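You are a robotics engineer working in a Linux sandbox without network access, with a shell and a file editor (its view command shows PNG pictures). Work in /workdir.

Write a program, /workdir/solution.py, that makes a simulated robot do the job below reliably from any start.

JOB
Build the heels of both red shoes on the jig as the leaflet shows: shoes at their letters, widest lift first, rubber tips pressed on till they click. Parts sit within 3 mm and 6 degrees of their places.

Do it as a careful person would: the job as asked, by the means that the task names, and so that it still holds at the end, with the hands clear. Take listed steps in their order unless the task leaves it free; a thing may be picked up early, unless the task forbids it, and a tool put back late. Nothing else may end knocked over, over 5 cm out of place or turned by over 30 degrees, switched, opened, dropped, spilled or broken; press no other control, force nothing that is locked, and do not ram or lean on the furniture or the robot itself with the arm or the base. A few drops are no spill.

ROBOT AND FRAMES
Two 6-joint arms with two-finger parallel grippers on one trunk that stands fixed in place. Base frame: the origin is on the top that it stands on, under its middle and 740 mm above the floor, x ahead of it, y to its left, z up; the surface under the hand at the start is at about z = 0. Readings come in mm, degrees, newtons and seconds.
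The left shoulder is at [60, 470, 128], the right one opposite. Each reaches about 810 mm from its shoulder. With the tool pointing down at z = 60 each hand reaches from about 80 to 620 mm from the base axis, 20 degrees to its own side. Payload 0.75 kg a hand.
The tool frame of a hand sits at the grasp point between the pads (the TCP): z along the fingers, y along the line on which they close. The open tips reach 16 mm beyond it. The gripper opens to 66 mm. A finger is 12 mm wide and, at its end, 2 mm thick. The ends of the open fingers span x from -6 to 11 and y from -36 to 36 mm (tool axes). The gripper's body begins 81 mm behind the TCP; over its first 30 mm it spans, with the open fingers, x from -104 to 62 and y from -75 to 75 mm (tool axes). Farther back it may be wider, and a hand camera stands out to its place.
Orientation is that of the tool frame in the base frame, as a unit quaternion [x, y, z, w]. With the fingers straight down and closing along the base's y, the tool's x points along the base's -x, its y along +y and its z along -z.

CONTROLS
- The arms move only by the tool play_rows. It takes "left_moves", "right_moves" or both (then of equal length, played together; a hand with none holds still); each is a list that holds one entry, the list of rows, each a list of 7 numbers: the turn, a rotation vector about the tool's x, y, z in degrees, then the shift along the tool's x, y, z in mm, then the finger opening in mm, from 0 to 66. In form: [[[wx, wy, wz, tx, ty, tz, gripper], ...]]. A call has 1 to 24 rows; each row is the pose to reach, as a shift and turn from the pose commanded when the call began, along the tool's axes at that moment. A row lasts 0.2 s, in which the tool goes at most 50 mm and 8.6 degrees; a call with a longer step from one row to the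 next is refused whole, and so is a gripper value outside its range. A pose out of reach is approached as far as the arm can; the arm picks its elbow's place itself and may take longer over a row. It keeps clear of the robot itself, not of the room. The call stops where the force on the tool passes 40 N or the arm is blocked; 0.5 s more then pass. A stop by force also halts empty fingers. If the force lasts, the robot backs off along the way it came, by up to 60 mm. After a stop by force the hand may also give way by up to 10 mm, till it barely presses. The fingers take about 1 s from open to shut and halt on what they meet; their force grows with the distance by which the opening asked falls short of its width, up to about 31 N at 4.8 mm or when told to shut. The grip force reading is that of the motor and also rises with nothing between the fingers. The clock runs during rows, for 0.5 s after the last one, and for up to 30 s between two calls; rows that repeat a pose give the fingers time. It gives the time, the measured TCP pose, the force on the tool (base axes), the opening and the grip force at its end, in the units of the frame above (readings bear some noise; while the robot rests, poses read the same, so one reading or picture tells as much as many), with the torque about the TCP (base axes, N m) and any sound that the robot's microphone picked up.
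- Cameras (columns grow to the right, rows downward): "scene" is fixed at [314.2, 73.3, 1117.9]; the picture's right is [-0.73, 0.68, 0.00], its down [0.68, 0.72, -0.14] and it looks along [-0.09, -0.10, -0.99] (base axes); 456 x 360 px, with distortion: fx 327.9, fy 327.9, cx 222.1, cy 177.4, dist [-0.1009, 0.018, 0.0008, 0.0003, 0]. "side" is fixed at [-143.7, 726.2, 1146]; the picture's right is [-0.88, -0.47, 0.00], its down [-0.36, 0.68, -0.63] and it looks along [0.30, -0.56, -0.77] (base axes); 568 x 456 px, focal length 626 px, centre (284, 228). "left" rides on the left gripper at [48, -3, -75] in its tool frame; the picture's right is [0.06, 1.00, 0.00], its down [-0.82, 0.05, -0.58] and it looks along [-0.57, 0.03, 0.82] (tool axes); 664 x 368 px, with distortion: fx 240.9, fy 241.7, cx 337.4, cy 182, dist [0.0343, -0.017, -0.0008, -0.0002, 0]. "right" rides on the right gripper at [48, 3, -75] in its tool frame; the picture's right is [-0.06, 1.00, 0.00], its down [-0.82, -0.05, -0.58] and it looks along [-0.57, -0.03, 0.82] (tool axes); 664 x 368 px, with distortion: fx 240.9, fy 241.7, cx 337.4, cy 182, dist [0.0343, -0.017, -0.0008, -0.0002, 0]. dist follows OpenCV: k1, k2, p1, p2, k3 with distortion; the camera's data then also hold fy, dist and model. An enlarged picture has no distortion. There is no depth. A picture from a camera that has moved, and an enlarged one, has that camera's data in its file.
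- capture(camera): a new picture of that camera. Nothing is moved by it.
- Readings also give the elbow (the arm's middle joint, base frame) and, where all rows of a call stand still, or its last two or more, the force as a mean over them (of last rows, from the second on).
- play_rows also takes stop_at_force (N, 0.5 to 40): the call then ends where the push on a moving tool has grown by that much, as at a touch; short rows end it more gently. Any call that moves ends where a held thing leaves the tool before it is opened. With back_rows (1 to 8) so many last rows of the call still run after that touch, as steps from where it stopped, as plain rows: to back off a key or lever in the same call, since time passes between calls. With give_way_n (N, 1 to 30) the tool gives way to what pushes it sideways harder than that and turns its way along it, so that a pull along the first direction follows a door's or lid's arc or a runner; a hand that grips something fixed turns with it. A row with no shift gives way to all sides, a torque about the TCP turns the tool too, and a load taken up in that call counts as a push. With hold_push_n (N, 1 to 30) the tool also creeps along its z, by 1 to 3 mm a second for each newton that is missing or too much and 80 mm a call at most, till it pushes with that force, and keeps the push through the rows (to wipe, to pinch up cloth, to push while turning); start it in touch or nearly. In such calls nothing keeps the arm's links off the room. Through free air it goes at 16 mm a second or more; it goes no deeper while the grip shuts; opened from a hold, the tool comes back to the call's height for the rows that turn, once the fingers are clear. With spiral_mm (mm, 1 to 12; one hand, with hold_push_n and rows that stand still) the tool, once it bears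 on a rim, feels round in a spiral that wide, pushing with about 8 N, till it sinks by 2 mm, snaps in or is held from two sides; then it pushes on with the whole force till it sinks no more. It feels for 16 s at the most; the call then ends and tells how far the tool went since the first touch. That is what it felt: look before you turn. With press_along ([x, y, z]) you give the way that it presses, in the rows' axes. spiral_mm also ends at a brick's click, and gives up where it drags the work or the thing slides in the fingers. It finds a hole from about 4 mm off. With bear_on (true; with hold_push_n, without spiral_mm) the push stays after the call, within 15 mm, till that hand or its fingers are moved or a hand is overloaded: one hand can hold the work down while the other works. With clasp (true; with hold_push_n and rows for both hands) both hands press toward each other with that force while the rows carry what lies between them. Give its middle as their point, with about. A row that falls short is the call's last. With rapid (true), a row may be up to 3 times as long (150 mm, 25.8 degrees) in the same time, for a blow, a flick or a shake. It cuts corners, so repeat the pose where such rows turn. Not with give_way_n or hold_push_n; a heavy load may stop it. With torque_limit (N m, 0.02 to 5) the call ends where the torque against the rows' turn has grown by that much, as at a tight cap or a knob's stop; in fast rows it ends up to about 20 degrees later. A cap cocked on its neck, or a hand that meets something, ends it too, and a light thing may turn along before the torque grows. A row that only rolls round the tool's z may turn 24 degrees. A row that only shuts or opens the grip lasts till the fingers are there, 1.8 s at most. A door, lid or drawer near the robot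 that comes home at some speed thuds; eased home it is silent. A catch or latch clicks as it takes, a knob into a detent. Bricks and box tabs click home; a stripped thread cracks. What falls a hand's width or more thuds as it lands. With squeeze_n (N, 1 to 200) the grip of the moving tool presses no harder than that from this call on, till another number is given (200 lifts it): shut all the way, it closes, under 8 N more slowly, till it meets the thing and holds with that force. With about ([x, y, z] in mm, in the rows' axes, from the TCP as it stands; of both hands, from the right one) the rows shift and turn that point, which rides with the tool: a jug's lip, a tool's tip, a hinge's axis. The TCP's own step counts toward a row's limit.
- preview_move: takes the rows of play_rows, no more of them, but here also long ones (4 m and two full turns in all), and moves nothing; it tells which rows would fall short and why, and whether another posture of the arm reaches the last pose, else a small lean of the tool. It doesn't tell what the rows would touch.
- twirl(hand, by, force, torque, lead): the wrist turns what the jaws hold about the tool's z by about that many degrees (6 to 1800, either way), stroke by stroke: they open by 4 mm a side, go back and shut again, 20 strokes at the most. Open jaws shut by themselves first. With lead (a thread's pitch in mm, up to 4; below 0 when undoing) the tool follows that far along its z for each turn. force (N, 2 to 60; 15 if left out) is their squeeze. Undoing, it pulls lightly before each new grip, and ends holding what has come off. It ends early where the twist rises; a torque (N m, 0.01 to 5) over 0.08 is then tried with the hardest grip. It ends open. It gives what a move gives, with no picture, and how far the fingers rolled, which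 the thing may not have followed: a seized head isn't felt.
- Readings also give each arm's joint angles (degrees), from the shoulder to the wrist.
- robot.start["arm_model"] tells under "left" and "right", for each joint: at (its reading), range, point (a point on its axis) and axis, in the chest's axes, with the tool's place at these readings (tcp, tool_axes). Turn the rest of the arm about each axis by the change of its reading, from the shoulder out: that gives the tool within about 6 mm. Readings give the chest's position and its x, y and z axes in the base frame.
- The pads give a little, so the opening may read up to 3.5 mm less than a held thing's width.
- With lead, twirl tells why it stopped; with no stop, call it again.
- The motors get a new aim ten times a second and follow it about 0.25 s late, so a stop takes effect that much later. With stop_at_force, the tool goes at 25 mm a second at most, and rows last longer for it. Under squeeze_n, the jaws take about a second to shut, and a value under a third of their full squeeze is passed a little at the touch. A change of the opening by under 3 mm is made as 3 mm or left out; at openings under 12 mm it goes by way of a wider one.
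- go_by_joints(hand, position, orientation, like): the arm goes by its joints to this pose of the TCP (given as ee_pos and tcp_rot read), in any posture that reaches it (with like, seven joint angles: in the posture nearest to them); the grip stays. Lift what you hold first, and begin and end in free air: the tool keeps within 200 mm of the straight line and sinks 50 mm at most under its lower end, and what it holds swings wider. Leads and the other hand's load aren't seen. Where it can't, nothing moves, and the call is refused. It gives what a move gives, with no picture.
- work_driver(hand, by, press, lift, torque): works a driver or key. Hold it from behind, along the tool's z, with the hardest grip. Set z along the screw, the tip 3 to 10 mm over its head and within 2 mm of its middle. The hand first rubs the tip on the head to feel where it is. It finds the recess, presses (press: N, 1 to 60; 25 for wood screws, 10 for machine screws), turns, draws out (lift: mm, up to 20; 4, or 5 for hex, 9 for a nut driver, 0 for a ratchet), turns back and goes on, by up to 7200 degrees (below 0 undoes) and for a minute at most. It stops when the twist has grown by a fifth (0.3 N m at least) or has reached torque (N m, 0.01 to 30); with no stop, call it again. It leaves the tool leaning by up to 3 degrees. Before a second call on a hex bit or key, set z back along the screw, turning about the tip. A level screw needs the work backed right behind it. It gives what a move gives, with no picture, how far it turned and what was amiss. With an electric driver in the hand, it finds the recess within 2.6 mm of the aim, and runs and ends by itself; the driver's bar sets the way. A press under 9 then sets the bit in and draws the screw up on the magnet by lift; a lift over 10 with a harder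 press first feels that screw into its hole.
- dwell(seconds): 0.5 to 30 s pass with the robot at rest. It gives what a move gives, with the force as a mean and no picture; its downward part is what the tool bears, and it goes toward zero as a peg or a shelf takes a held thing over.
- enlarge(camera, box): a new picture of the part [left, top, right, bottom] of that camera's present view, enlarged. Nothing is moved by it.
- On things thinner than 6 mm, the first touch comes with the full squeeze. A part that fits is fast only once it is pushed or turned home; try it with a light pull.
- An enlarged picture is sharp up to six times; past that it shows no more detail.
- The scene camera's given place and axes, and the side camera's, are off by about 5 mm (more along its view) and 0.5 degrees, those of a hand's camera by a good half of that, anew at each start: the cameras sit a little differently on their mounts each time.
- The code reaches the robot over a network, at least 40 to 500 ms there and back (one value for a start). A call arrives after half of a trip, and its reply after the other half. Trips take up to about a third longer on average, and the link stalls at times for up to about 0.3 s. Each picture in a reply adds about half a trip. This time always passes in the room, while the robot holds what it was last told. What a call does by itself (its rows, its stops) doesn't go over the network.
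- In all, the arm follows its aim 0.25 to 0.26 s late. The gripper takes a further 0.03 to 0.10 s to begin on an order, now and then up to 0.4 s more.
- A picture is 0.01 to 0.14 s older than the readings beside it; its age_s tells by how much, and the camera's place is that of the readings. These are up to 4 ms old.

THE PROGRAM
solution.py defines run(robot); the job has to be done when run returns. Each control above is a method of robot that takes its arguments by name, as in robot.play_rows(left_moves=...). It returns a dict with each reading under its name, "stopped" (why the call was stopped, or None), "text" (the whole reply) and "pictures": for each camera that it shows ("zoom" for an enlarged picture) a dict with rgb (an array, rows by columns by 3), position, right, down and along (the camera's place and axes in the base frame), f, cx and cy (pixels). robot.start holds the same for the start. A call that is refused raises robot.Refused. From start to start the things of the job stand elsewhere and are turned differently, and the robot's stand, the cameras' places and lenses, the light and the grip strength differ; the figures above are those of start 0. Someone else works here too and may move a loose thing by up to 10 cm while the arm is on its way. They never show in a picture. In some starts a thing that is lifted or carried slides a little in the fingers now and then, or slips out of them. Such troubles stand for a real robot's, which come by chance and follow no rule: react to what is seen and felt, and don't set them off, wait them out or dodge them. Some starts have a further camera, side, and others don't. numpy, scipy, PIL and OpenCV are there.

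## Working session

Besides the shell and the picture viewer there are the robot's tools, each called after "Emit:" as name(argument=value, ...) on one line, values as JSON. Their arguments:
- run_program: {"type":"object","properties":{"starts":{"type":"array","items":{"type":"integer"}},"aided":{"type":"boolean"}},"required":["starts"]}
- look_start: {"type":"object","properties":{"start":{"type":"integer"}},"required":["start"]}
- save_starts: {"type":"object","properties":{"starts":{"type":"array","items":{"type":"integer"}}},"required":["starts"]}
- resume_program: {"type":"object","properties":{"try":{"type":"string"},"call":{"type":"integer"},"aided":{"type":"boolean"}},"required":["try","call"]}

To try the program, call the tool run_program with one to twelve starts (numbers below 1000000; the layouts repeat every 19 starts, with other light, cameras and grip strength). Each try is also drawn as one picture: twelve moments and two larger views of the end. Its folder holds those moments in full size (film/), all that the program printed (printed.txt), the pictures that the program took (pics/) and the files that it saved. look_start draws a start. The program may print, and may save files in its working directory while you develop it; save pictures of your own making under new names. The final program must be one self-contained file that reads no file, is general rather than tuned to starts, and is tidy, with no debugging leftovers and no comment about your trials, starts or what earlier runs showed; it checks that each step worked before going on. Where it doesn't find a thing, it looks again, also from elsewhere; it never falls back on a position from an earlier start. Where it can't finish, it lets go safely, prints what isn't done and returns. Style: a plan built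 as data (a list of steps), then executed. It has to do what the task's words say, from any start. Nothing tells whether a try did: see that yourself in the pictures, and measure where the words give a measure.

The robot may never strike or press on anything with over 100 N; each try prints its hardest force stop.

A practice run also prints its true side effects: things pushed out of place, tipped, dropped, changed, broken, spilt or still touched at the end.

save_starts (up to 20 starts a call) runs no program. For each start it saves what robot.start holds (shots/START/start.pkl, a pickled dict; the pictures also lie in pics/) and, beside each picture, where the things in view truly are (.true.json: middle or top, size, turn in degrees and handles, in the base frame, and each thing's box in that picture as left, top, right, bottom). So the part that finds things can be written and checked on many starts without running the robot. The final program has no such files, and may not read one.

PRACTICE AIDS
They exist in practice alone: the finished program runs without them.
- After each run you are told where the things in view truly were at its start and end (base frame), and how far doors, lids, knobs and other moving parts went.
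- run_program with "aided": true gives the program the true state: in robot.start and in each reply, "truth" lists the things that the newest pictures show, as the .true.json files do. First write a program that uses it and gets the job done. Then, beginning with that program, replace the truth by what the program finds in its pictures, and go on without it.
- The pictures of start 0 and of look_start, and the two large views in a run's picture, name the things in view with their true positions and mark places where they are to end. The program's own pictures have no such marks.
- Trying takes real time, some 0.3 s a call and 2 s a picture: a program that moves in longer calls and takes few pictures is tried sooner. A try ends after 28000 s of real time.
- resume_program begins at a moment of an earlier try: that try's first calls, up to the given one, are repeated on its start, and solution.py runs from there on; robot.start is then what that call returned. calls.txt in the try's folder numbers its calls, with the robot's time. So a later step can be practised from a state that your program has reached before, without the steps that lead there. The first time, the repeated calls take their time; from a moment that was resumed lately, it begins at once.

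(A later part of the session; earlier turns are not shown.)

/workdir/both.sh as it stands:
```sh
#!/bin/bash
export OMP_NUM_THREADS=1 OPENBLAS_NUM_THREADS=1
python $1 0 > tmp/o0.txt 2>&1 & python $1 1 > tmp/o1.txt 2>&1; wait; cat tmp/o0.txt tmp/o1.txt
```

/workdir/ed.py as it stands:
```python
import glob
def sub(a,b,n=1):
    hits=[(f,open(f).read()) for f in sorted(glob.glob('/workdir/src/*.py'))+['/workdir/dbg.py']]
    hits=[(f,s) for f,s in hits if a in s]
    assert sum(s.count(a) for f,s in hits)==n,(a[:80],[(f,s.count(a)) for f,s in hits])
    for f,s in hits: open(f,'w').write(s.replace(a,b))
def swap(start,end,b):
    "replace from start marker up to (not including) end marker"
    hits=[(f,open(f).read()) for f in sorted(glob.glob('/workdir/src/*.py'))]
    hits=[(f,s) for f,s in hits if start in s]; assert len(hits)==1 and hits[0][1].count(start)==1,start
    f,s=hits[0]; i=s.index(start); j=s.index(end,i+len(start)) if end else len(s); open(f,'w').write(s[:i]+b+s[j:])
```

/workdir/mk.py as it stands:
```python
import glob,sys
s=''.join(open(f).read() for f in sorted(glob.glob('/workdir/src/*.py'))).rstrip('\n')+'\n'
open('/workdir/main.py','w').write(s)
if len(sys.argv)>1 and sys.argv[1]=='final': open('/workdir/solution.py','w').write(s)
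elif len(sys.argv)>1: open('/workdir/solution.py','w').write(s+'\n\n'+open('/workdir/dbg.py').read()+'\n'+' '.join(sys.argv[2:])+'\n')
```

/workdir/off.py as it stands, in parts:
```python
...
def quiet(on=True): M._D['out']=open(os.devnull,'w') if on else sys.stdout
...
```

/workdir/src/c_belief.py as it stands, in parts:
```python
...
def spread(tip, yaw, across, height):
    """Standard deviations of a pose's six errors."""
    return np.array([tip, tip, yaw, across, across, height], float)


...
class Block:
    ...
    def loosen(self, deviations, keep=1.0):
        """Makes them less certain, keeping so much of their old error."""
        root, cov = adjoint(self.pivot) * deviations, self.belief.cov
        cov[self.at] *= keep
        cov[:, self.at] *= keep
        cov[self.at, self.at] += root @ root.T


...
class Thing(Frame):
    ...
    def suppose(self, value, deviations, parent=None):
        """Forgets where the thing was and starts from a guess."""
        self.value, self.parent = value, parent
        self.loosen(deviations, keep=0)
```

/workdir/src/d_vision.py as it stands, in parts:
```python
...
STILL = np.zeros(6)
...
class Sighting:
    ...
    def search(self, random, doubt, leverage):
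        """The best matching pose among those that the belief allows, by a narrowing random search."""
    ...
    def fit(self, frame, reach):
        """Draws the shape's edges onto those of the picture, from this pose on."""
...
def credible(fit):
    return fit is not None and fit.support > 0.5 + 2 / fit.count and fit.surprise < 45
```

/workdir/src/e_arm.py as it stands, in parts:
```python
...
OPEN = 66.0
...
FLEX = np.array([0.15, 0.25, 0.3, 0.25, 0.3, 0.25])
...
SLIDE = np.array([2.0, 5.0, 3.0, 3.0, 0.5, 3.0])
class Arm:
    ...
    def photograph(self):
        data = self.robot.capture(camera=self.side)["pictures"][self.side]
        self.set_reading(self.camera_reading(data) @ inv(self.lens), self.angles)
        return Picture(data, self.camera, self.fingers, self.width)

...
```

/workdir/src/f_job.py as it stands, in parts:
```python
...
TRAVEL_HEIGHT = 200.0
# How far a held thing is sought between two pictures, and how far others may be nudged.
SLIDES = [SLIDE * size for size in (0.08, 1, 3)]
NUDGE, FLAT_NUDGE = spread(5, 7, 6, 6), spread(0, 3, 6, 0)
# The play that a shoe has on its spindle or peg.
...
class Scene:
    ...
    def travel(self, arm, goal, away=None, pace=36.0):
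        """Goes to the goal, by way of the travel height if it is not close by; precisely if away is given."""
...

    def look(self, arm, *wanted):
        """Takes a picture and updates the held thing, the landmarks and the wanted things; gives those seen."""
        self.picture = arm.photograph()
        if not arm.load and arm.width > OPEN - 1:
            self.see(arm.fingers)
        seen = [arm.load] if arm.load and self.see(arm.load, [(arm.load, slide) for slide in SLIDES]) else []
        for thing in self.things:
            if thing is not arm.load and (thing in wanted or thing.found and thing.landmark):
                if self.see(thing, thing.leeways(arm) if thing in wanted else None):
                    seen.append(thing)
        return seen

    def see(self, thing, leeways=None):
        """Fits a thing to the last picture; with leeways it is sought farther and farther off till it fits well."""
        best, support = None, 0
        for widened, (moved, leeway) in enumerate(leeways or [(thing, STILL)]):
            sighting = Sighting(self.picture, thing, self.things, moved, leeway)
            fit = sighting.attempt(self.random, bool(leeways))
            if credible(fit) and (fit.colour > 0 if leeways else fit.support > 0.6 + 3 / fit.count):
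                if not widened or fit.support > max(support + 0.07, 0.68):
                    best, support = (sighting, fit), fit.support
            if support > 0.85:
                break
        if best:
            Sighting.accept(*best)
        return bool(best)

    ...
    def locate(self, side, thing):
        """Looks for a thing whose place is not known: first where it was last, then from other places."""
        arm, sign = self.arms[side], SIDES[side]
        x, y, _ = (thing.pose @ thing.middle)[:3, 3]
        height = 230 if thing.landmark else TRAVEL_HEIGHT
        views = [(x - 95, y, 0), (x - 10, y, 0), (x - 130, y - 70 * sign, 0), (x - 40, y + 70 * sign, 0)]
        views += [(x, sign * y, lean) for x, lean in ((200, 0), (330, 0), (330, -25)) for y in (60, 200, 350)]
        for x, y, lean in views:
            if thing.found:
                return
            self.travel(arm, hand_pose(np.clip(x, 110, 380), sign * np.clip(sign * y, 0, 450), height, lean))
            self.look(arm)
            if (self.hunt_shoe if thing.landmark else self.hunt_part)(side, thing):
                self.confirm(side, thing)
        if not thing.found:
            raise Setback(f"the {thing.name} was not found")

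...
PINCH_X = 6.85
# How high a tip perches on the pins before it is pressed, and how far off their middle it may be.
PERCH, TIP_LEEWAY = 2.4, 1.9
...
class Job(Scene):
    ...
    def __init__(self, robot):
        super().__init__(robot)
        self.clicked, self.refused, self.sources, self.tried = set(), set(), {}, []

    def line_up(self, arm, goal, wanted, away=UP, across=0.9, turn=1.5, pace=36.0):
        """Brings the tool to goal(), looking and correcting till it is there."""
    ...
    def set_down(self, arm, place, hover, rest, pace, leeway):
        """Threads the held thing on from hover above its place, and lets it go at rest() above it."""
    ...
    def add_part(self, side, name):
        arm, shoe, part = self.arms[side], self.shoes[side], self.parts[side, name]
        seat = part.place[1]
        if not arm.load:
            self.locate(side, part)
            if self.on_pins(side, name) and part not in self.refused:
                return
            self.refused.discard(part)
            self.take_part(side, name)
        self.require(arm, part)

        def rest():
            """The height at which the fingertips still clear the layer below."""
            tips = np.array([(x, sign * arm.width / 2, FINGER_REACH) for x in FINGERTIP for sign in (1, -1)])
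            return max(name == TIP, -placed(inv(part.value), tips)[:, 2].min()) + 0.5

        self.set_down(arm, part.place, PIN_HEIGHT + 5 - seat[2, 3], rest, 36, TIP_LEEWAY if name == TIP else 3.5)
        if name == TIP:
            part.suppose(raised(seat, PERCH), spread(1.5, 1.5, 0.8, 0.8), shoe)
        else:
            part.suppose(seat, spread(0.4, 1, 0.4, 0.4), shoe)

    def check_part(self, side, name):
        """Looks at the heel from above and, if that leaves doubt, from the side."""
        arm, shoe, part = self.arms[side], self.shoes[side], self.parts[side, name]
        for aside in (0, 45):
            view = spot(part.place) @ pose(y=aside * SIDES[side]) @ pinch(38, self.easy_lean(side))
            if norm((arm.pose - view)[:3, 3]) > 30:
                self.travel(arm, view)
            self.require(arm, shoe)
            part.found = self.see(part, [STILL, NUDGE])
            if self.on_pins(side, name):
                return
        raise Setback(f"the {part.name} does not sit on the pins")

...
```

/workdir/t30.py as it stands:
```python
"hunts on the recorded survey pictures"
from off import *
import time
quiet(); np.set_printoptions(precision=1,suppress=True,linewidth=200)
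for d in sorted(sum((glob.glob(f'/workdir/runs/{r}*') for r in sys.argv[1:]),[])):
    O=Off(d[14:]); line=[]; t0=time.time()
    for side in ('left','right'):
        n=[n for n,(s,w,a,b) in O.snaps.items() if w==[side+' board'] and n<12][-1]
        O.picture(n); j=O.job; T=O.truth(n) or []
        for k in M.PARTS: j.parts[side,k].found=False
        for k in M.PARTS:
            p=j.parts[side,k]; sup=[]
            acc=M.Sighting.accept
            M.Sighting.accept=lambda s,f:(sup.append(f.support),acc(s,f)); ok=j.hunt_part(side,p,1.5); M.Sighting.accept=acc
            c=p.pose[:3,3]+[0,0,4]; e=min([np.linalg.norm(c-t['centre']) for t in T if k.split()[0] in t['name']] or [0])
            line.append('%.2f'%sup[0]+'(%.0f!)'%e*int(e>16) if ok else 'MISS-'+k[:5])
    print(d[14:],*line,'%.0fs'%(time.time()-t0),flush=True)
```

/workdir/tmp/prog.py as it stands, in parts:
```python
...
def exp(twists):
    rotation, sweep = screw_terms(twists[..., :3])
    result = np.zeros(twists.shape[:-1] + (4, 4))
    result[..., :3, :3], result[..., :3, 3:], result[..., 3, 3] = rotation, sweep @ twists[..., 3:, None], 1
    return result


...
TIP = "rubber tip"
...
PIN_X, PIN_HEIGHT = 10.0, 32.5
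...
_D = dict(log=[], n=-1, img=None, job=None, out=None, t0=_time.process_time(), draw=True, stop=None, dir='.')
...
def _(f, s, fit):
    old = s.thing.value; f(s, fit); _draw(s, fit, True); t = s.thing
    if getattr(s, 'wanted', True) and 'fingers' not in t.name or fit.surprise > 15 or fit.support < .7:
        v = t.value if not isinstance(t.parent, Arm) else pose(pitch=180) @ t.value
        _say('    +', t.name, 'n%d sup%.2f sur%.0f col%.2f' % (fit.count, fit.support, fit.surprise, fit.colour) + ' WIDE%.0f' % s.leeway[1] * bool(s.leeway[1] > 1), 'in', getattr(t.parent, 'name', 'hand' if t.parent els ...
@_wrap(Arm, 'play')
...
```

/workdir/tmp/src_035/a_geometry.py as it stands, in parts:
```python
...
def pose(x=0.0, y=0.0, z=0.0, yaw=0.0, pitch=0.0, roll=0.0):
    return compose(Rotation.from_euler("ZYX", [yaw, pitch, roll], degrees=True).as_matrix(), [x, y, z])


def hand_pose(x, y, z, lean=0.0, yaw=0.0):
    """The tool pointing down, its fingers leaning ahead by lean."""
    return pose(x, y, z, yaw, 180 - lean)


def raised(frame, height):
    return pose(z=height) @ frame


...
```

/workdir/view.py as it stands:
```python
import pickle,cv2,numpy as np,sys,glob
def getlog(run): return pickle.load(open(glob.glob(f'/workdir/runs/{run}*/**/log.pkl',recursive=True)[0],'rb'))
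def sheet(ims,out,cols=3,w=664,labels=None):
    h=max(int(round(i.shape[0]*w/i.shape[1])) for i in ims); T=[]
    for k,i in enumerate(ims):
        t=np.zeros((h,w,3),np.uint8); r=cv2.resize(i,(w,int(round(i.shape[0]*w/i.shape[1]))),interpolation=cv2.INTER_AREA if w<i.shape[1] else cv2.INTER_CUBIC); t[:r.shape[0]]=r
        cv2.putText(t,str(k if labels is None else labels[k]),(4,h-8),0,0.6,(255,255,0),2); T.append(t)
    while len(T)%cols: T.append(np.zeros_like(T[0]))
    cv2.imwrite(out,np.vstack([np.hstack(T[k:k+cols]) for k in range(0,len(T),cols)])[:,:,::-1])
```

```bash
cd /workdir && python - <<'EOF'
from ed import *
sub('thing.leeways(arm) if thing in wanted','[(thing, STILL), (thing, thing.nudge)] if thing in wanted')
sub('self.see(part, [STILL, NUDGE])','self.see(part, [(part, STILL), (part, NUDGE)])')
EOF
cat > t75.py <<'EOF'
import sys,off,numpy as np,re,glob,io
M=off.M
np.set_printoptions(precision=1,suppress=True,linewidth=220)
runs=sorted(glob.glob('runs/03[056]_*'))[int(sys.argv[1])::2]
for d in runs:
    tr=open(d+'/trace.txt').read().split('\nPIC ')[1:]
    N=[int(t.split()[0]) for t in tr if re.search(r'shoe n.*WIDE5 in jig',t.split('\n  play')[0])]
    if not N: continue
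    O=off.Off(d[5:]); M._D['draw']=False
    # force changes before each picture
    S={}; n=-1; last={s:None for s in M.SIDES}; acc={s:0 for s in M.SIDES}
    for k,kw,r in O.R['log']:
        if k=='capture': n+=1; S[n]=acc[kw['camera']]; acc[kw['camera']]=0
        else:
            s=[s for s in M.SIDES if s+'_moves' in kw][0]; f=np.array(r[s+'_contact_force'])
            if last[s] is not None: acc[s]+=np.sum((f-last[s])**2)
            last[s]=f
    for n in N:
        j=O.at(n); keep=np.exp(-0.5*S[n]/144); O.arm.flex.value=O.arm.flex.value*keep; O.arm.flex.loosen(M.FLEX*np.sqrt(1-keep**2),keep)
        M._D['out']=io.StringIO(); j.look(O.arm,*O.wanted)
        print(d[5:],n,'dF %.0f'%S[n]**.5,' | '.join(re.sub(r' +',' ',re.sub(r' col\S+| sd.*| ypr.*','',l)) for l in M._D['out'].getvalue().split('\n')[1:] if 'shoe n' in l or 'board' in l),flush=True)
EOF
timeout 570 ./both.sh t75.py
```

```text
030_start139 36 dF 19  + right shoe n127 sup0.93 sur1 in jig [-83.3 -52.3 111.6]
030_start139 54 dF 12  - right shoe n116 sup0.93 sur69 |  + right shoe n116 sup0.88 sur0 WIDE5 in jig [-85. -51.6 111.1]
035_start202 44 dF 18  + right shoe n126 sup0.92 sur1 in jig [-83.4 -52.1 111.7]
035_start202 63 dF 16  + right shoe n109 sup0.96 sur0 in jig [-83.2 -52.7 111.3]
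035_start210 45 dF 10  + right shoe n134 sup0.96 sur1 in jig [-83.3 -52.3 111.7]
035_start210 50 dF 6  + left board n51 sup0.90 sur27 in room [350.2 349.7 -0.6] |  + right shoe n59 sup0.68 sur17 in jig [-81. -53.7 108.8] |  - left shoe n84 sup0.90 sur55 |  + left shoe n82 sup0.90 sur0 WIDE5 in jig [-83. 52.8 109.1]
035_start210 70 dF 13  + right shoe n113 sup0.96 sur2 in jig [-81.7 -52.4 110.6] |  + left shoe n62 sup0.68 sur7 in jig [-83.4 52.6 110.6]
036_start306 55 dF 14  + right shoe n134 sup0.96 sur2 in jig [-83.3 -52.5 111.7]
036_start306 73 dF 15  + right shoe n113 sup0.95 sur2 in jig [-82.7 -53.6 110.7]
036_start306 123 dF 11  + right shoe n97 sup0.96 sur17 in jig [-83.3 -53.1 111.3]
030_start137 43 dF 4  - right shoe n59 sup0.46 sur9 |  - left shoe n79 sup0.27 sur4 |  + left shoe n79 sup0.97 sur0 WIDE5 in jig [-83.3 54.3 113.7]
030_start137 119 dF 9  + left board n54 sup0.85 sur18 in room [350.7 241. -0.2] |  - left shoe n81 sup0.99 sur55 |  + left shoe n80 sup0.99 sur0 WIDE5 in jig [-84.2 52.9 111.4]
030_start140 37 dF 24  + right shoe n124 sup0.92 sur2 in jig [-83.3 -52.9 111.6]
030_start140 55 dF 17  + right shoe n110 sup0.97 sur0 in jig [-83.2 -53.8 111.1]
030_start142 41 dF 6  + left shoe n84 sup0.99 sur10 in jig [-83.3 51.4 112.2]
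030_start142 44 dF 9  - left shoe n134 sup0.26 sur2 |  + left shoe n131 sup0.91 sur0 WIDE5 in jig [-83.2 51.7 110.2]
030_start145 94 dF 16  + right shoe n92 sup0.96 sur0 in jig [-83.4 -52.2 111.8]
030_start147 41 dF 15  + right shoe n133 sup0.90 sur1 in jig [-83.5 -52.1 111.7]
035_start63 44 dF 17  + right shoe n122 sup0.97 sur1 in jig [-83.4 -52.1 111.7]
035_start63 50 dF 5  + left shoe n83 sup0.93 sur0 WIDE5 in jig [-82.2 49. 109.7]
036_start303 41 dF 13  - right board n40 sup0.53 sur2 |  + right shoe n133 sup0.94 sur1 in jig [-83.4 -52.1 111.9]
036_start303 58 dF 13  - right shoe n121 sup0.95 sur52 |  + right shoe n121 sup0.95 sur0 WIDE5 in jig [-85.5 -51.4 113.1] |  + left shoe n63 sup0.68 sur20 in jig [-83.3 51.3 111.3]
036_start307 89 dF 5  + left shoe n57 sup0.93 sur0 WIDE5 in jig [-83.6 51.9 109.6]
036_start309 46 dF 8  + right shoe n127 sup0.93 sur0 WIDE5 in jig [-82.9 -55.2 112.1] |  - left shoe n81 sup0.40 sur19
036_start311 61 dF 14  + right board n44 sup0.91 sur17 in room [ 348.2 -195.6 -0.6] |  - right shoe n121 sup0.93 sur47 |  + right shoe n117 sup0.96 sur0 WIDE5 in jig [-85.4 -50.6 113.1] |  + left shoe n70 sup0.74 sur22 in jig [-83.4 51.7 111.8]
036_start311 155 dF 12  + right shoe n93 sup0.98 sur1 in jig [-82.4 -52.5 111.7]
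```

```bash
cd /workdir && python - <<'EOF'
from ed import *
swap('    def look(self, arm, *wanted):','        best, support = None, 0','''    def look(self, arm, *wanted):
        """Takes a picture and updates the held thing, the wanted things and the landmarks; gives those seen."""
        self.picture = arm.photograph()
        if not arm.load and arm.width > OPEN - 1:
            self.see(arm.fingers)
        seen = []
        for thing in sorted(self.things, key=lambda thing: (thing is not arm.load, not thing.landmark,
                                                            thing not in wanted)):
            if thing is arm.load or thing in wanted:
                seen += [thing] * self.see(thing, self.leeways(arm, thing))
            elif thing.found and thing.landmark:
                self.see(thing)
        return seen

    @staticmethod
    def leeways(arm, thing):
        """What may have moved, and how far, if a thing does not show where it was; the likeliest comes first."""
        if thing is arm.load:
            return [(thing, SLIDE * size) for size in (0.08, 1, 3)]
        return [(thing, STILL)] + [(arm.flex, 2 * FLEX)] * thing.landmark + [(thing, thing.nudge)]

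    def see(self, thing, leeways=None):
        """Fits a thing to the last picture; with leeways it is sought farther and farther off till it fits well."""
''')
sub('self.see(part, [(part, STILL), (part, NUDGE)])','self.see(part, self.leeways(arm, part))')
sub('''# How far a held thing is sought between two pictures, and how far others may be nudged.
SLIDES = [SLIDE * size for size in (0.08, 1, 3)]
''','''# How far things may be nudged between two pictures.
''')
sub("' WIDE%.0f' % s.leeway[1] * bool(s.leeway[1] > 1)","' WIDE%.0f' % s.leeway[1] * bool(s.leeway[1] > 1) + ' FLEX' * (s.moved is not t)")
EOF
grep -n "in self.look\|seen = self.look" src/f_job.py; timeout 570 ./both.sh t75.py
```

```text
106:        seen = self.look(arm, *wanted)
200:        thing.found = thing in self.look(arm, thing)
210:            if plate in self.look(arm, plate):
226:        seen = self.look(self.arms[side], *mounted)
490:        if base not in self.look(arm, base):
503:            shoe.found = shoe in self.look(arm, shoe)
628:        if arm.load and not any(arm.load in self.look(arm) for _ in range(2)):
030_start139 36 dF 19  + right shoe n127 sup0.93 sur1 in jig [-83.3 -52.3 111.6]
030_start139 54 dF 12  + right shoe n111 sup0.95 sur0 in jig [-83.1 -52.8 111.6] |  - right board n46 sup0.54 sur0
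035_start202 44 dF 18  + right shoe n126 sup0.92 sur1 in jig [-83.4 -52.1 111.7]
035_start202 63 dF 16  + right shoe n109 sup0.96 sur0 in jig [-83.2 -52.7 111.3]
035_start210 45 dF 10  + right shoe n135 sup0.95 sur2 in jig [-83.3 -52.3 111.7]
035_start210 50 dF 6  + left shoe n82 sup0.95 sur1 in jig [-83.3 52.1 111.7] |  + right shoe n65 sup0.72 sur27 in jig [-82.7 -54. 110. ]
035_start210 70 dF 13  + right shoe n111 sup0.96 sur0 in jig [-81.7 -52.5 110.5] |  + left shoe n62 sup0.68 sur9 in jig [-83.3 52.6 110.6]
036_start306 55 dF 14  + right shoe n134 sup0.96 sur2 in jig [-83.3 -52.5 111.7]
036_start306 73 dF 15  + right shoe n113 sup0.95 sur2 in jig [-82.7 -53.6 110.7]
036_start306 123 dF 11  + right shoe n88 sup0.98 sur1 in jig [-83.3 -53.1 111.3]
030_start137 43 dF 4  + left shoe n79 sup0.97 sur1 in jig [-83.3 51.8 112.2]
030_start137 119 dF 9  + left shoe n79 sup0.99 sur1 in jig [-83. 54.5 113.6]
030_start140 37 dF 24  + right shoe n124 sup0.92 sur2 in jig [-83.3 -52.9 111.6]
030_start140 55 dF 17  + right shoe n110 sup0.97 sur0 in jig [-83.2 -53.8 111.1] |  + right board n40 sup0.68 sur14 in room [ 344.3 -202.6 -0.6]
030_start142 41 dF 6  + left shoe n84 sup0.99 sur1 in jig [-83.2 51.3 112.3]
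030_start142 44 dF 9  + left shoe n132 sup0.91 sur1 in jig [-83.3 53.1 110.8] |  - right shoe n62 sup0.32 sur3
030_start145 94 dF 16  + right shoe n92 sup0.96 sur0 in jig [-83.4 -52.2 111.8]
030_start147 41 dF 15  + right shoe n133 sup0.90 sur1 in jig [-83.5 -52.1 111.7] |  + right board n38 sup1.00 sur19 in room [ 342.8 -178.3 -0.3]
035_start63 44 dF 17  + right shoe n122 sup0.97 sur1 in jig [-83.4 -52.1 111.7]
035_start63 50 dF 5  + left shoe n83 sup0.93 sur2 in jig [-83.4 51.5 111.7] |  + right shoe n63 sup0.79 sur38 in jig [-82.7 -53.8 110.1]
036_start303 41 dF 13  + right shoe n133 sup0.94 sur1 in jig [-83.4 -52.1 111.9]
036_start303 58 dF 13  + right shoe n110 sup0.95 sur1 in jig [-83.2 -52.8 111.4]
036_start307 89 dF 5  - left shoe n57 sup0.91 sur54 |  + left shoe n57 sup0.95 sur7 FLEX in jig [-83.2 52. 111.9] |  - right board n50 sup0.52 sur2 |  - right shoe n69 sup0.48 sur4
036_start309 46 dF 8  + right shoe n136 sup0.93 sur1 in jig [-83.4 -52.3 111.9]
036_start311 61 dF 14  + right shoe n108 sup0.96 sur0 in jig [-83.5 -52.4 111.9] |  + right board n43 sup0.77 sur15 in room [ 346.8 -196.3 -0.6]
036_start311 155 dF 12  + right shoe n94 sup0.98 sur0 in jig [-82.4 -52.5 111.7]
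```

```bash
cd /workdir && cat runs/03[56]_*/trace.txt | grep "^    + " | grep -v "lift\|tip" | awk '{s=$0; match(s,/sur[0-9]+/); v=substr(s,RSTART+3,RLENGTH-3)+0; if (v>14) {n=($2=="jig")?$2:$2" "$3; c[n]++; }} END{for(k in c) print k,c[k]}'; grep -h "board n.*sur[2-4][0-9]" runs/03[56]_*/trace.txt | grep " + " | cut -c1-110 | head -20; cat > t76.py <<'EOF'
import sys,off,numpy as np,cv2
from view import sheet
M=off.M; off.quiet()
ims=[];lab=[]
for d,n in (('036_start311',61),('035_start210',50),('035_start63',50),('030_start147',41)):
    O=off.Off(d); j=O.at(n); O.arm.flex.loosen(M.FLEX*0.7); j.look(O.arm,*O.wanted); ims.append(M._D['img'].copy()); lab.append(n)
sheet(ims,'/workdir/tmp/a.png',2,1000,lab)
EOF
timeout 300 python t76.py
```

```text
left board 53
left shoe 37
right board 24
jig 5
right shoe 43
    + left board n68 sup1.00 sur20 col0.39 in room [340.8 349.7  -0.3] ypr[ 1.6 -0.1  0. ] sd [0.1 0.1 0.2 1.4
    + right board n69 sup1.00 sur23 col0.41 in room [ 339.2 -190.2   -0.5] ypr[-0.4 -0.   0.2] sd [0.1 0.1 0.2
    + right board n74 sup0.99 sur23 col0.42 in room [ 344.2 -257.7   -0.7] ypr[-0.5 -0.1  0.4] sd [0.  0.1 0.1
    + left board n75 sup0.99 sur27 col0.27 in room [353.6 347.3  -0.6] ypr[-1.7  0.  -0. ] sd [0.1 0.1 0.2 1.4
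    + left board n51 sup0.90 sur27 col0.19 in room [350.1 349.7  -0.6] ypr[-1.   0.  -0.1] sd [0.1 0.1 0.2 1.4
    + right board n58 sup0.88 sur32 col0.27 in room [ 347.7 -191.9   -0.5] ypr[ 8.2 -0.1  0. ] sd [0.1 0.1 0.2
    + left board n74 sup0.97 sur27 col0.29 in room [351.9 348.   -0.6] ypr[-1.5  0.1 -0.3] sd [0.1 0.1 0.1 1.3
    + left board n71 sup1.00 sur32 col0.35 in room [351.5 330.3  -0.4] ypr[-1.  0. -0.] sd [0.1 0.1 0.2 1.4 1.
    + left board n65 sup0.95 sur24 col0.32 in room [351.7 330.1  -0.4] ypr[-1.2  0.  -0.1] sd [0.1 0.1 0.2 1.4
    + left board n72 sup0.99 sur21 col0.35 in room [350.6 330.8  -0. ] ypr[-0.9  0.1 -0.1] sd [0.1 0.1 0.1 1.3
    + right board n72 sup0.99 sur31 col0.43 in room [ 342.4 -214.5   -0.8] ypr[ 2.6 -0.2  0. ] sd [0.1 0.1 0.2
    + right board n74 sup1.00 sur22 col0.46 in room [ 346.3 -255.1   -0.5] ypr[-0.2 -0.1 -0. ] sd [0.  0.1 0.1
    + left board n24 sup1.00 sur22 col0.29 in room [346.  309.5  -0.4] ypr[3.4 0.  0. ] sd [0.1 0.1 0.2 1.4 1.
    + left board n68 sup0.96 sur44 col0.34 in room [347.  312.2  -0.3] ypr[ 3.5  0.1 -0.2] sd [0.1 0.1 0.1 1.3
    + left board n71 sup0.97 sur24 col0.32 in room [352.  257.7  -0.2] ypr[ 2.7 -0.  -0. ] sd [0.1 0.1 0.2 1.4
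    + left board n70 sup0.97 sur32 col0.33 in room [349.  258.8  -0.2] ypr[ 3.   0.  -0.2] sd [0.1 0.1 0.1 1.2
    + left board n76 sup0.92 sur42 col0.33 in room [350.  341.7  -0.5] ypr[-9.2 -0.1  0. ] sd [0.1 0.1 0.2 1.4
    + right board n73 sup1.00 sur20 col0.44 in room [ 339.9 -317.4   -0.6] ypr[-0.1 -0.   0.3] sd [0.1 0.1 0.1
    + left board n74 sup1.00 sur21 col0.34 in room [354.2 347.7  -0.7] ypr[-1.8 -0.  -0. ] sd [0.1 0.1 0.2 1.4
    + left board n74 sup1.00 sur23 col0.36 in room [351.9 348.   -0.5] ypr[-1.8  0.  -0.2] sd [0.1 0.1 0.1 1.3
```

View /workdir/tmp/a.png

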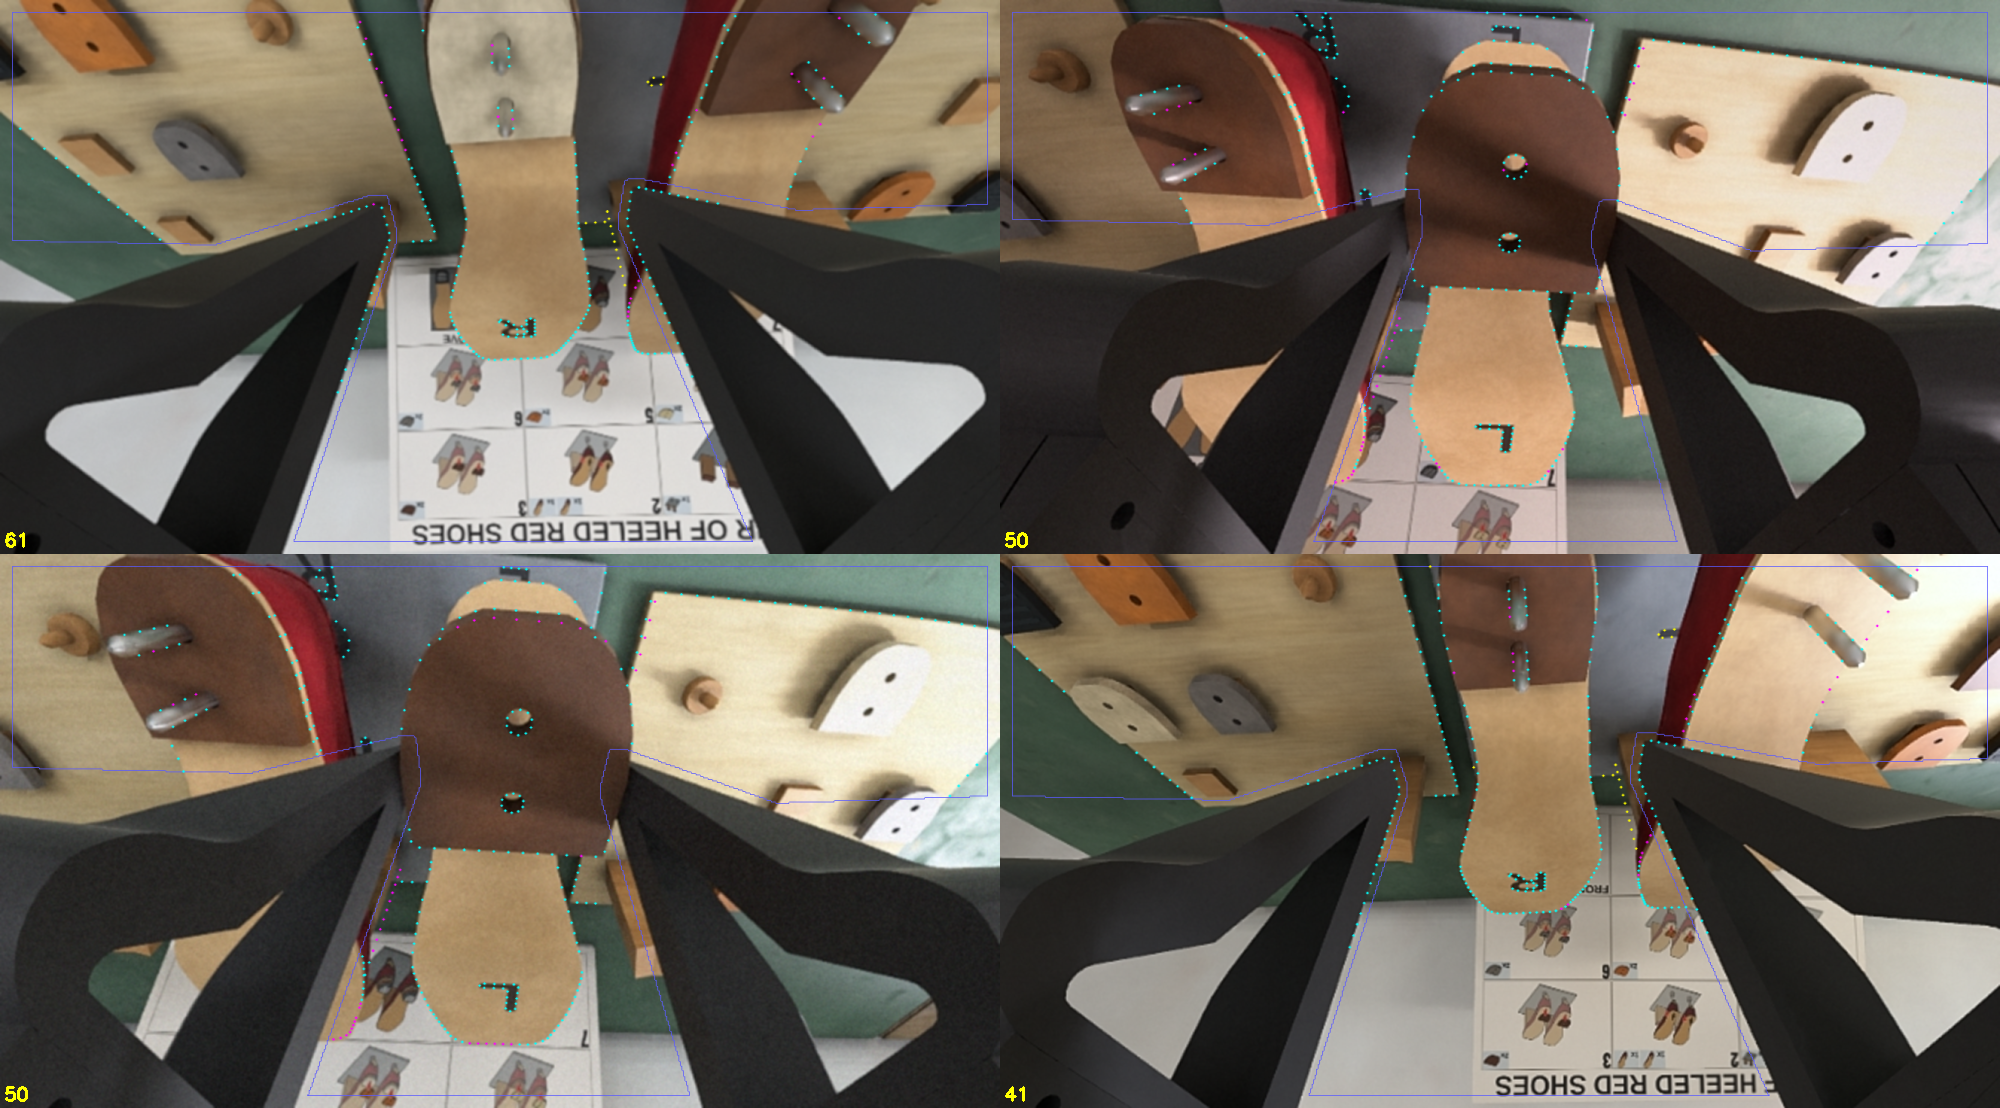

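```bash
cd /workdir && grep -h "fingers n" runs/03[56]_*/trace.txt | cut -c1-60 | awk '{print $1,$5,$6}' | sed 's/sup//;s/sur//' | awk '{k=$1" "($3>14?"hi":"lo"); c[k]++} END{for(k in c) print k,c[k]}'; python - <<'EOF'
from ed import *
sub('''            if credible(fit) and (fit.colour > 0 if leeways else fit.support > 0.6 + 3 / fit.count):
''','''            if credible(fit) and (fit.colour > 0 if leeways else beyond_doubt(fit)):
''')
sub('''    return fit is not None and fit.support > 0.5 + 2 / fit.count and fit.surprise < 45
''','''    return fit is not None and fit.support > 0.5 + 2 / fit.count and fit.surprise < 45


def beyond_doubt(fit):
    return fit.support > 0.6 + 3 / fit.count and fit.surprise < 14
''')
# looking again from slightly other places
sub('''            self.travel(arm, hand_pose(np.clip(x, 110, 380), sign * np.clip(sign * y, 0, 450), height, lean))
''','''            x, y, yaw = (x, y, 0) + self.random.uniform(-15, 15, 3)
            self.travel(arm, hand_pose(np.clip(x, 110, 380), sign * np.clip(sign * y, 0, 450), height, lean, yaw))
''')
# groping for the pins
sub('''# How high a tip perches''','''# Where a lift is aimed in turn, as seen from its place, till it goes on.
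AIMS = [(0, 0), (0, 0), (-1.5, 0), (0, -1.5), (1.5, 0), (0, 1.5)]
# How high a tip perches''')
sub('''        self.set_down(arm, part.place, PIN_HEIGHT + 5 - seat[2, 3], rest, 36, TIP_LEEWAY if name == TIP else 3.5)
        if name == TIP:
            part.suppose(raised(seat, PERCH), spread(1.5, 1.5, 0.8, 0.8), shoe)
        else:
            part.suppose(seat, spread(0.4, 1, 0.4, 0.4), shoe)
''','''        hover = PIN_HEIGHT + 5 - seat[2, 3]
        if name == TIP:
            self.set_down(arm, part.place, hover, rest, 36, TIP_LEEWAY)
            part.suppose(raised(seat, PERCH), spread(1.5, 1.5, 0.8, 0.8), shoe)
        else:
            self.set_down(arm, (shoe, seat @ pose(*next(self.aims[part]))), hover, rest, 36, 3.5)
            part.suppose(seat, spread(0.4, 1, 0.4, 0.4), shoe)
''')
sub('''set(), set(), {}, []
''','''set(), set(), {}, []
        self.aims = {part: cycle(AIMS) for part in self.parts.values()}
''')
EOF
sed -n 1,30p src/a_geometry.py; grep -n -A6 "^def hand_pose" src/a_geometry.py
```

```text
+ lo 1
"""Builds the heels of both red shoes on the heeling jig.

Each hand works on the shoe and the parts of its own side. The hand cameras fit outline models of
the things to every picture, and one Kalman filter turns these fits into the poses of the things and
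the errors of the arms. The job itself is the list PLAN at the end of the file.

Lengths are in mm, angles in degrees. A pose is a 4 x 4 matrix; a twist is a turn and a shift.
"""
from collections import namedtuple
from functools import cached_property

import cv2
import numpy as np
from numpy.linalg import inv, norm
from scipy.spatial import ConvexHull
from scipy.spatial.transform import Rotation

DEG = np.pi / 180
UP = np.array([0.0, 0.0, 1.0])
SIDES = {"right": -1, "left": 1}
OTHER = {"right": "left", "left": "right"}


class Setback(Exception):
    """A step did not work out."""


# ---------------------------------------------------------------- geometry

def compose(rotation, shift):
40:def hand_pose(x, y, z, lean=0.0, yaw=0.0):
41-    """The tool pointing down, its fingers leaning ahead by lean."""
42-    return pose(x, y, z, yaw, 180 - lean)
43-
44-
45-def raised(frame, height):
46-    return pose(z=height) @ frame
```

```bash
cd /workdir && python - <<'EOF'
from ed import *
sub('from functools import cached_property\n','from functools import cached_property\nfrom itertools import cycle\n')
EOF
python mk.py dev && awk 'length>120' main.py; sed -i 's/and n<12\]\[-1\]/and n<17][:2][-1]/' t30.py; export OMP_NUM_THREADS=1 OPENBLAS_NUM_THREADS=1; (timeout 560 python t30.py 036 035 > tmp/o0.txt 2>&1 &  timeout 560 python t30.py 030 029 > tmp/o1.txt 2>&1; wait); cat tmp/o0.txt tmp/o1.txt
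```

```text
035_start202 1.00 0.85 0.85 0.81 0.93 1.00 0.94 1.00 0.97 1.00 23s
035_start205 0.99 0.96 0.93 0.70 0.98 1.00 0.94 1.00 0.89 1.00 22s
035_start210 0.96 0.93 0.85 0.88 0.86 0.94 0.90 0.94 0.89 0.90 20s
035_start63 0.94 0.93 0.88 0.84 1.00 1.00 0.94 0.98 0.80 1.00 19s
036_start300 0.93 0.96 0.96 0.89 0.93 1.00 0.88 1.00 0.98 1.00 24s
036_start301 0.95 0.91 0.85 0.86 0.98 1.00 0.94 0.83 0.81 0.98 21s
036_start302 0.93 0.93 0.89 0.92 0.86 1.00 0.90 0.92 0.88 0.99 22s
036_start303 0.97 0.90 0.81 0.83 0.98 0.98 0.92 0.86 0.89 0.96 25s
036_start304 0.93 0.91 0.86 0.80 1.00 1.00 0.92 1.00 0.94 0.98 21s
036_start305 0.99 0.99 0.95 0.89 0.86 0.99 0.91 0.94 0.80 0.77 20s
036_start306 0.97 0.93 0.89 0.86 0.95 1.00 0.94 0.93 0.92 1.00 23s
036_start307 0.96 0.91 0.88 0.82 0.93 0.99 0.92 0.86 0.78 0.82 21s
036_start308 0.91 0.88 0.92 0.83 0.98 1.00 0.93 0.97 0.80 0.96 18s
036_start309 0.95 0.85 0.86 0.84 0.98 1.00 0.90 1.00 0.94 1.00 17s
036_start310 0.99 0.94 0.96 0.92 0.98 0.96 0.92 0.94 0.70 0.95 17s
036_start311 1.00 0.93 0.86 0.72 0.98 1.00 0.90 1.00 0.94 1.00 17s
029_start100 1.00 0.93 0.97 0.81 0.98 0.99 0.87 0.95 0.73 0.79 22s
029_start112 0.96 0.88 0.88 0.83 0.95 1.00 0.85 0.92 0.81 0.97 25s
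029_start116 1.00 0.91 0.82 0.72 0.95 1.00 0.94 1.00 0.80 0.96 23s
029_start119 0.94 0.85 0.85 0.84 0.95 1.00 0.94 0.92 0.92 1.00 19s
029_start135 0.93 0.81 0.81 0.81 0.91 1.00 0.92 0.92 0.91 1.00 23s
029_start87 0.99 0.94 0.95 0.92 0.91 1.00 0.92 0.84 0.92 0.95 20s
029_start90 0.95 0.88 0.88 0.86 0.91 1.00 0.96 1.00 0.89 0.99 25s
029_start93 0.94 0.85 0.84 0.81 0.98 1.00 0.91 0.94 0.94 1.00 23s
029_start94 0.99 0.94 0.95 0.89 0.93 0.94 0.90 0.83 0.78 0.75 21s
029_start97 0.96 0.93 0.96 0.78 0.93 0.94 0.94 0.89 0.89 1.00 21s
030_start136 0.96 0.85 0.81 0.84 0.93 1.00 0.97 0.98 0.83 0.88 26s
030_start137 0.95 0.91 0.88 0.84 0.95 1.00 0.97 0.89 0.89 1.00 21s
030_start139 0.90 0.93 0.90 0.89 0.98 0.99 0.94 1.00 0.83 0.95 17s
030_start140 0.99 1.00 0.90 0.91 0.95 0.99 0.88 1.00 0.81 1.00 17s
030_start141 0.91 0.88 0.88 0.84 0.98 0.99 0.91 0.86 0.78 0.98 19s
030_start142 0.86 0.85 0.82 0.86 1.00 1.00 0.96 0.87 0.75 1.00 21s
030_start143 0.95 0.97 0.93 0.86 0.93 0.95 0.92 0.94 0.86 0.99 18s
030_start145 1.00 0.94 0.95 0.83 0.98 1.00 0.91 1.00 0.95 1.00 23s
030_start146 0.96 0.97 0.89 0.92 0.89 1.00 0.94 1.00 0.95 1.00 16s
030_start147 0.94 0.88 0.81 0.83 0.98 1.00 0.91 0.98 0.89 1.00 21s
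030_start148 1.00 0.94 0.90 0.91 1.00 1.00 0.90 1.00 0.86 1.00 16s
030_start149 0.99 0.99 0.89 0.91 0.91 0.99 0.97 0.90 0.83 1.00 17s
```

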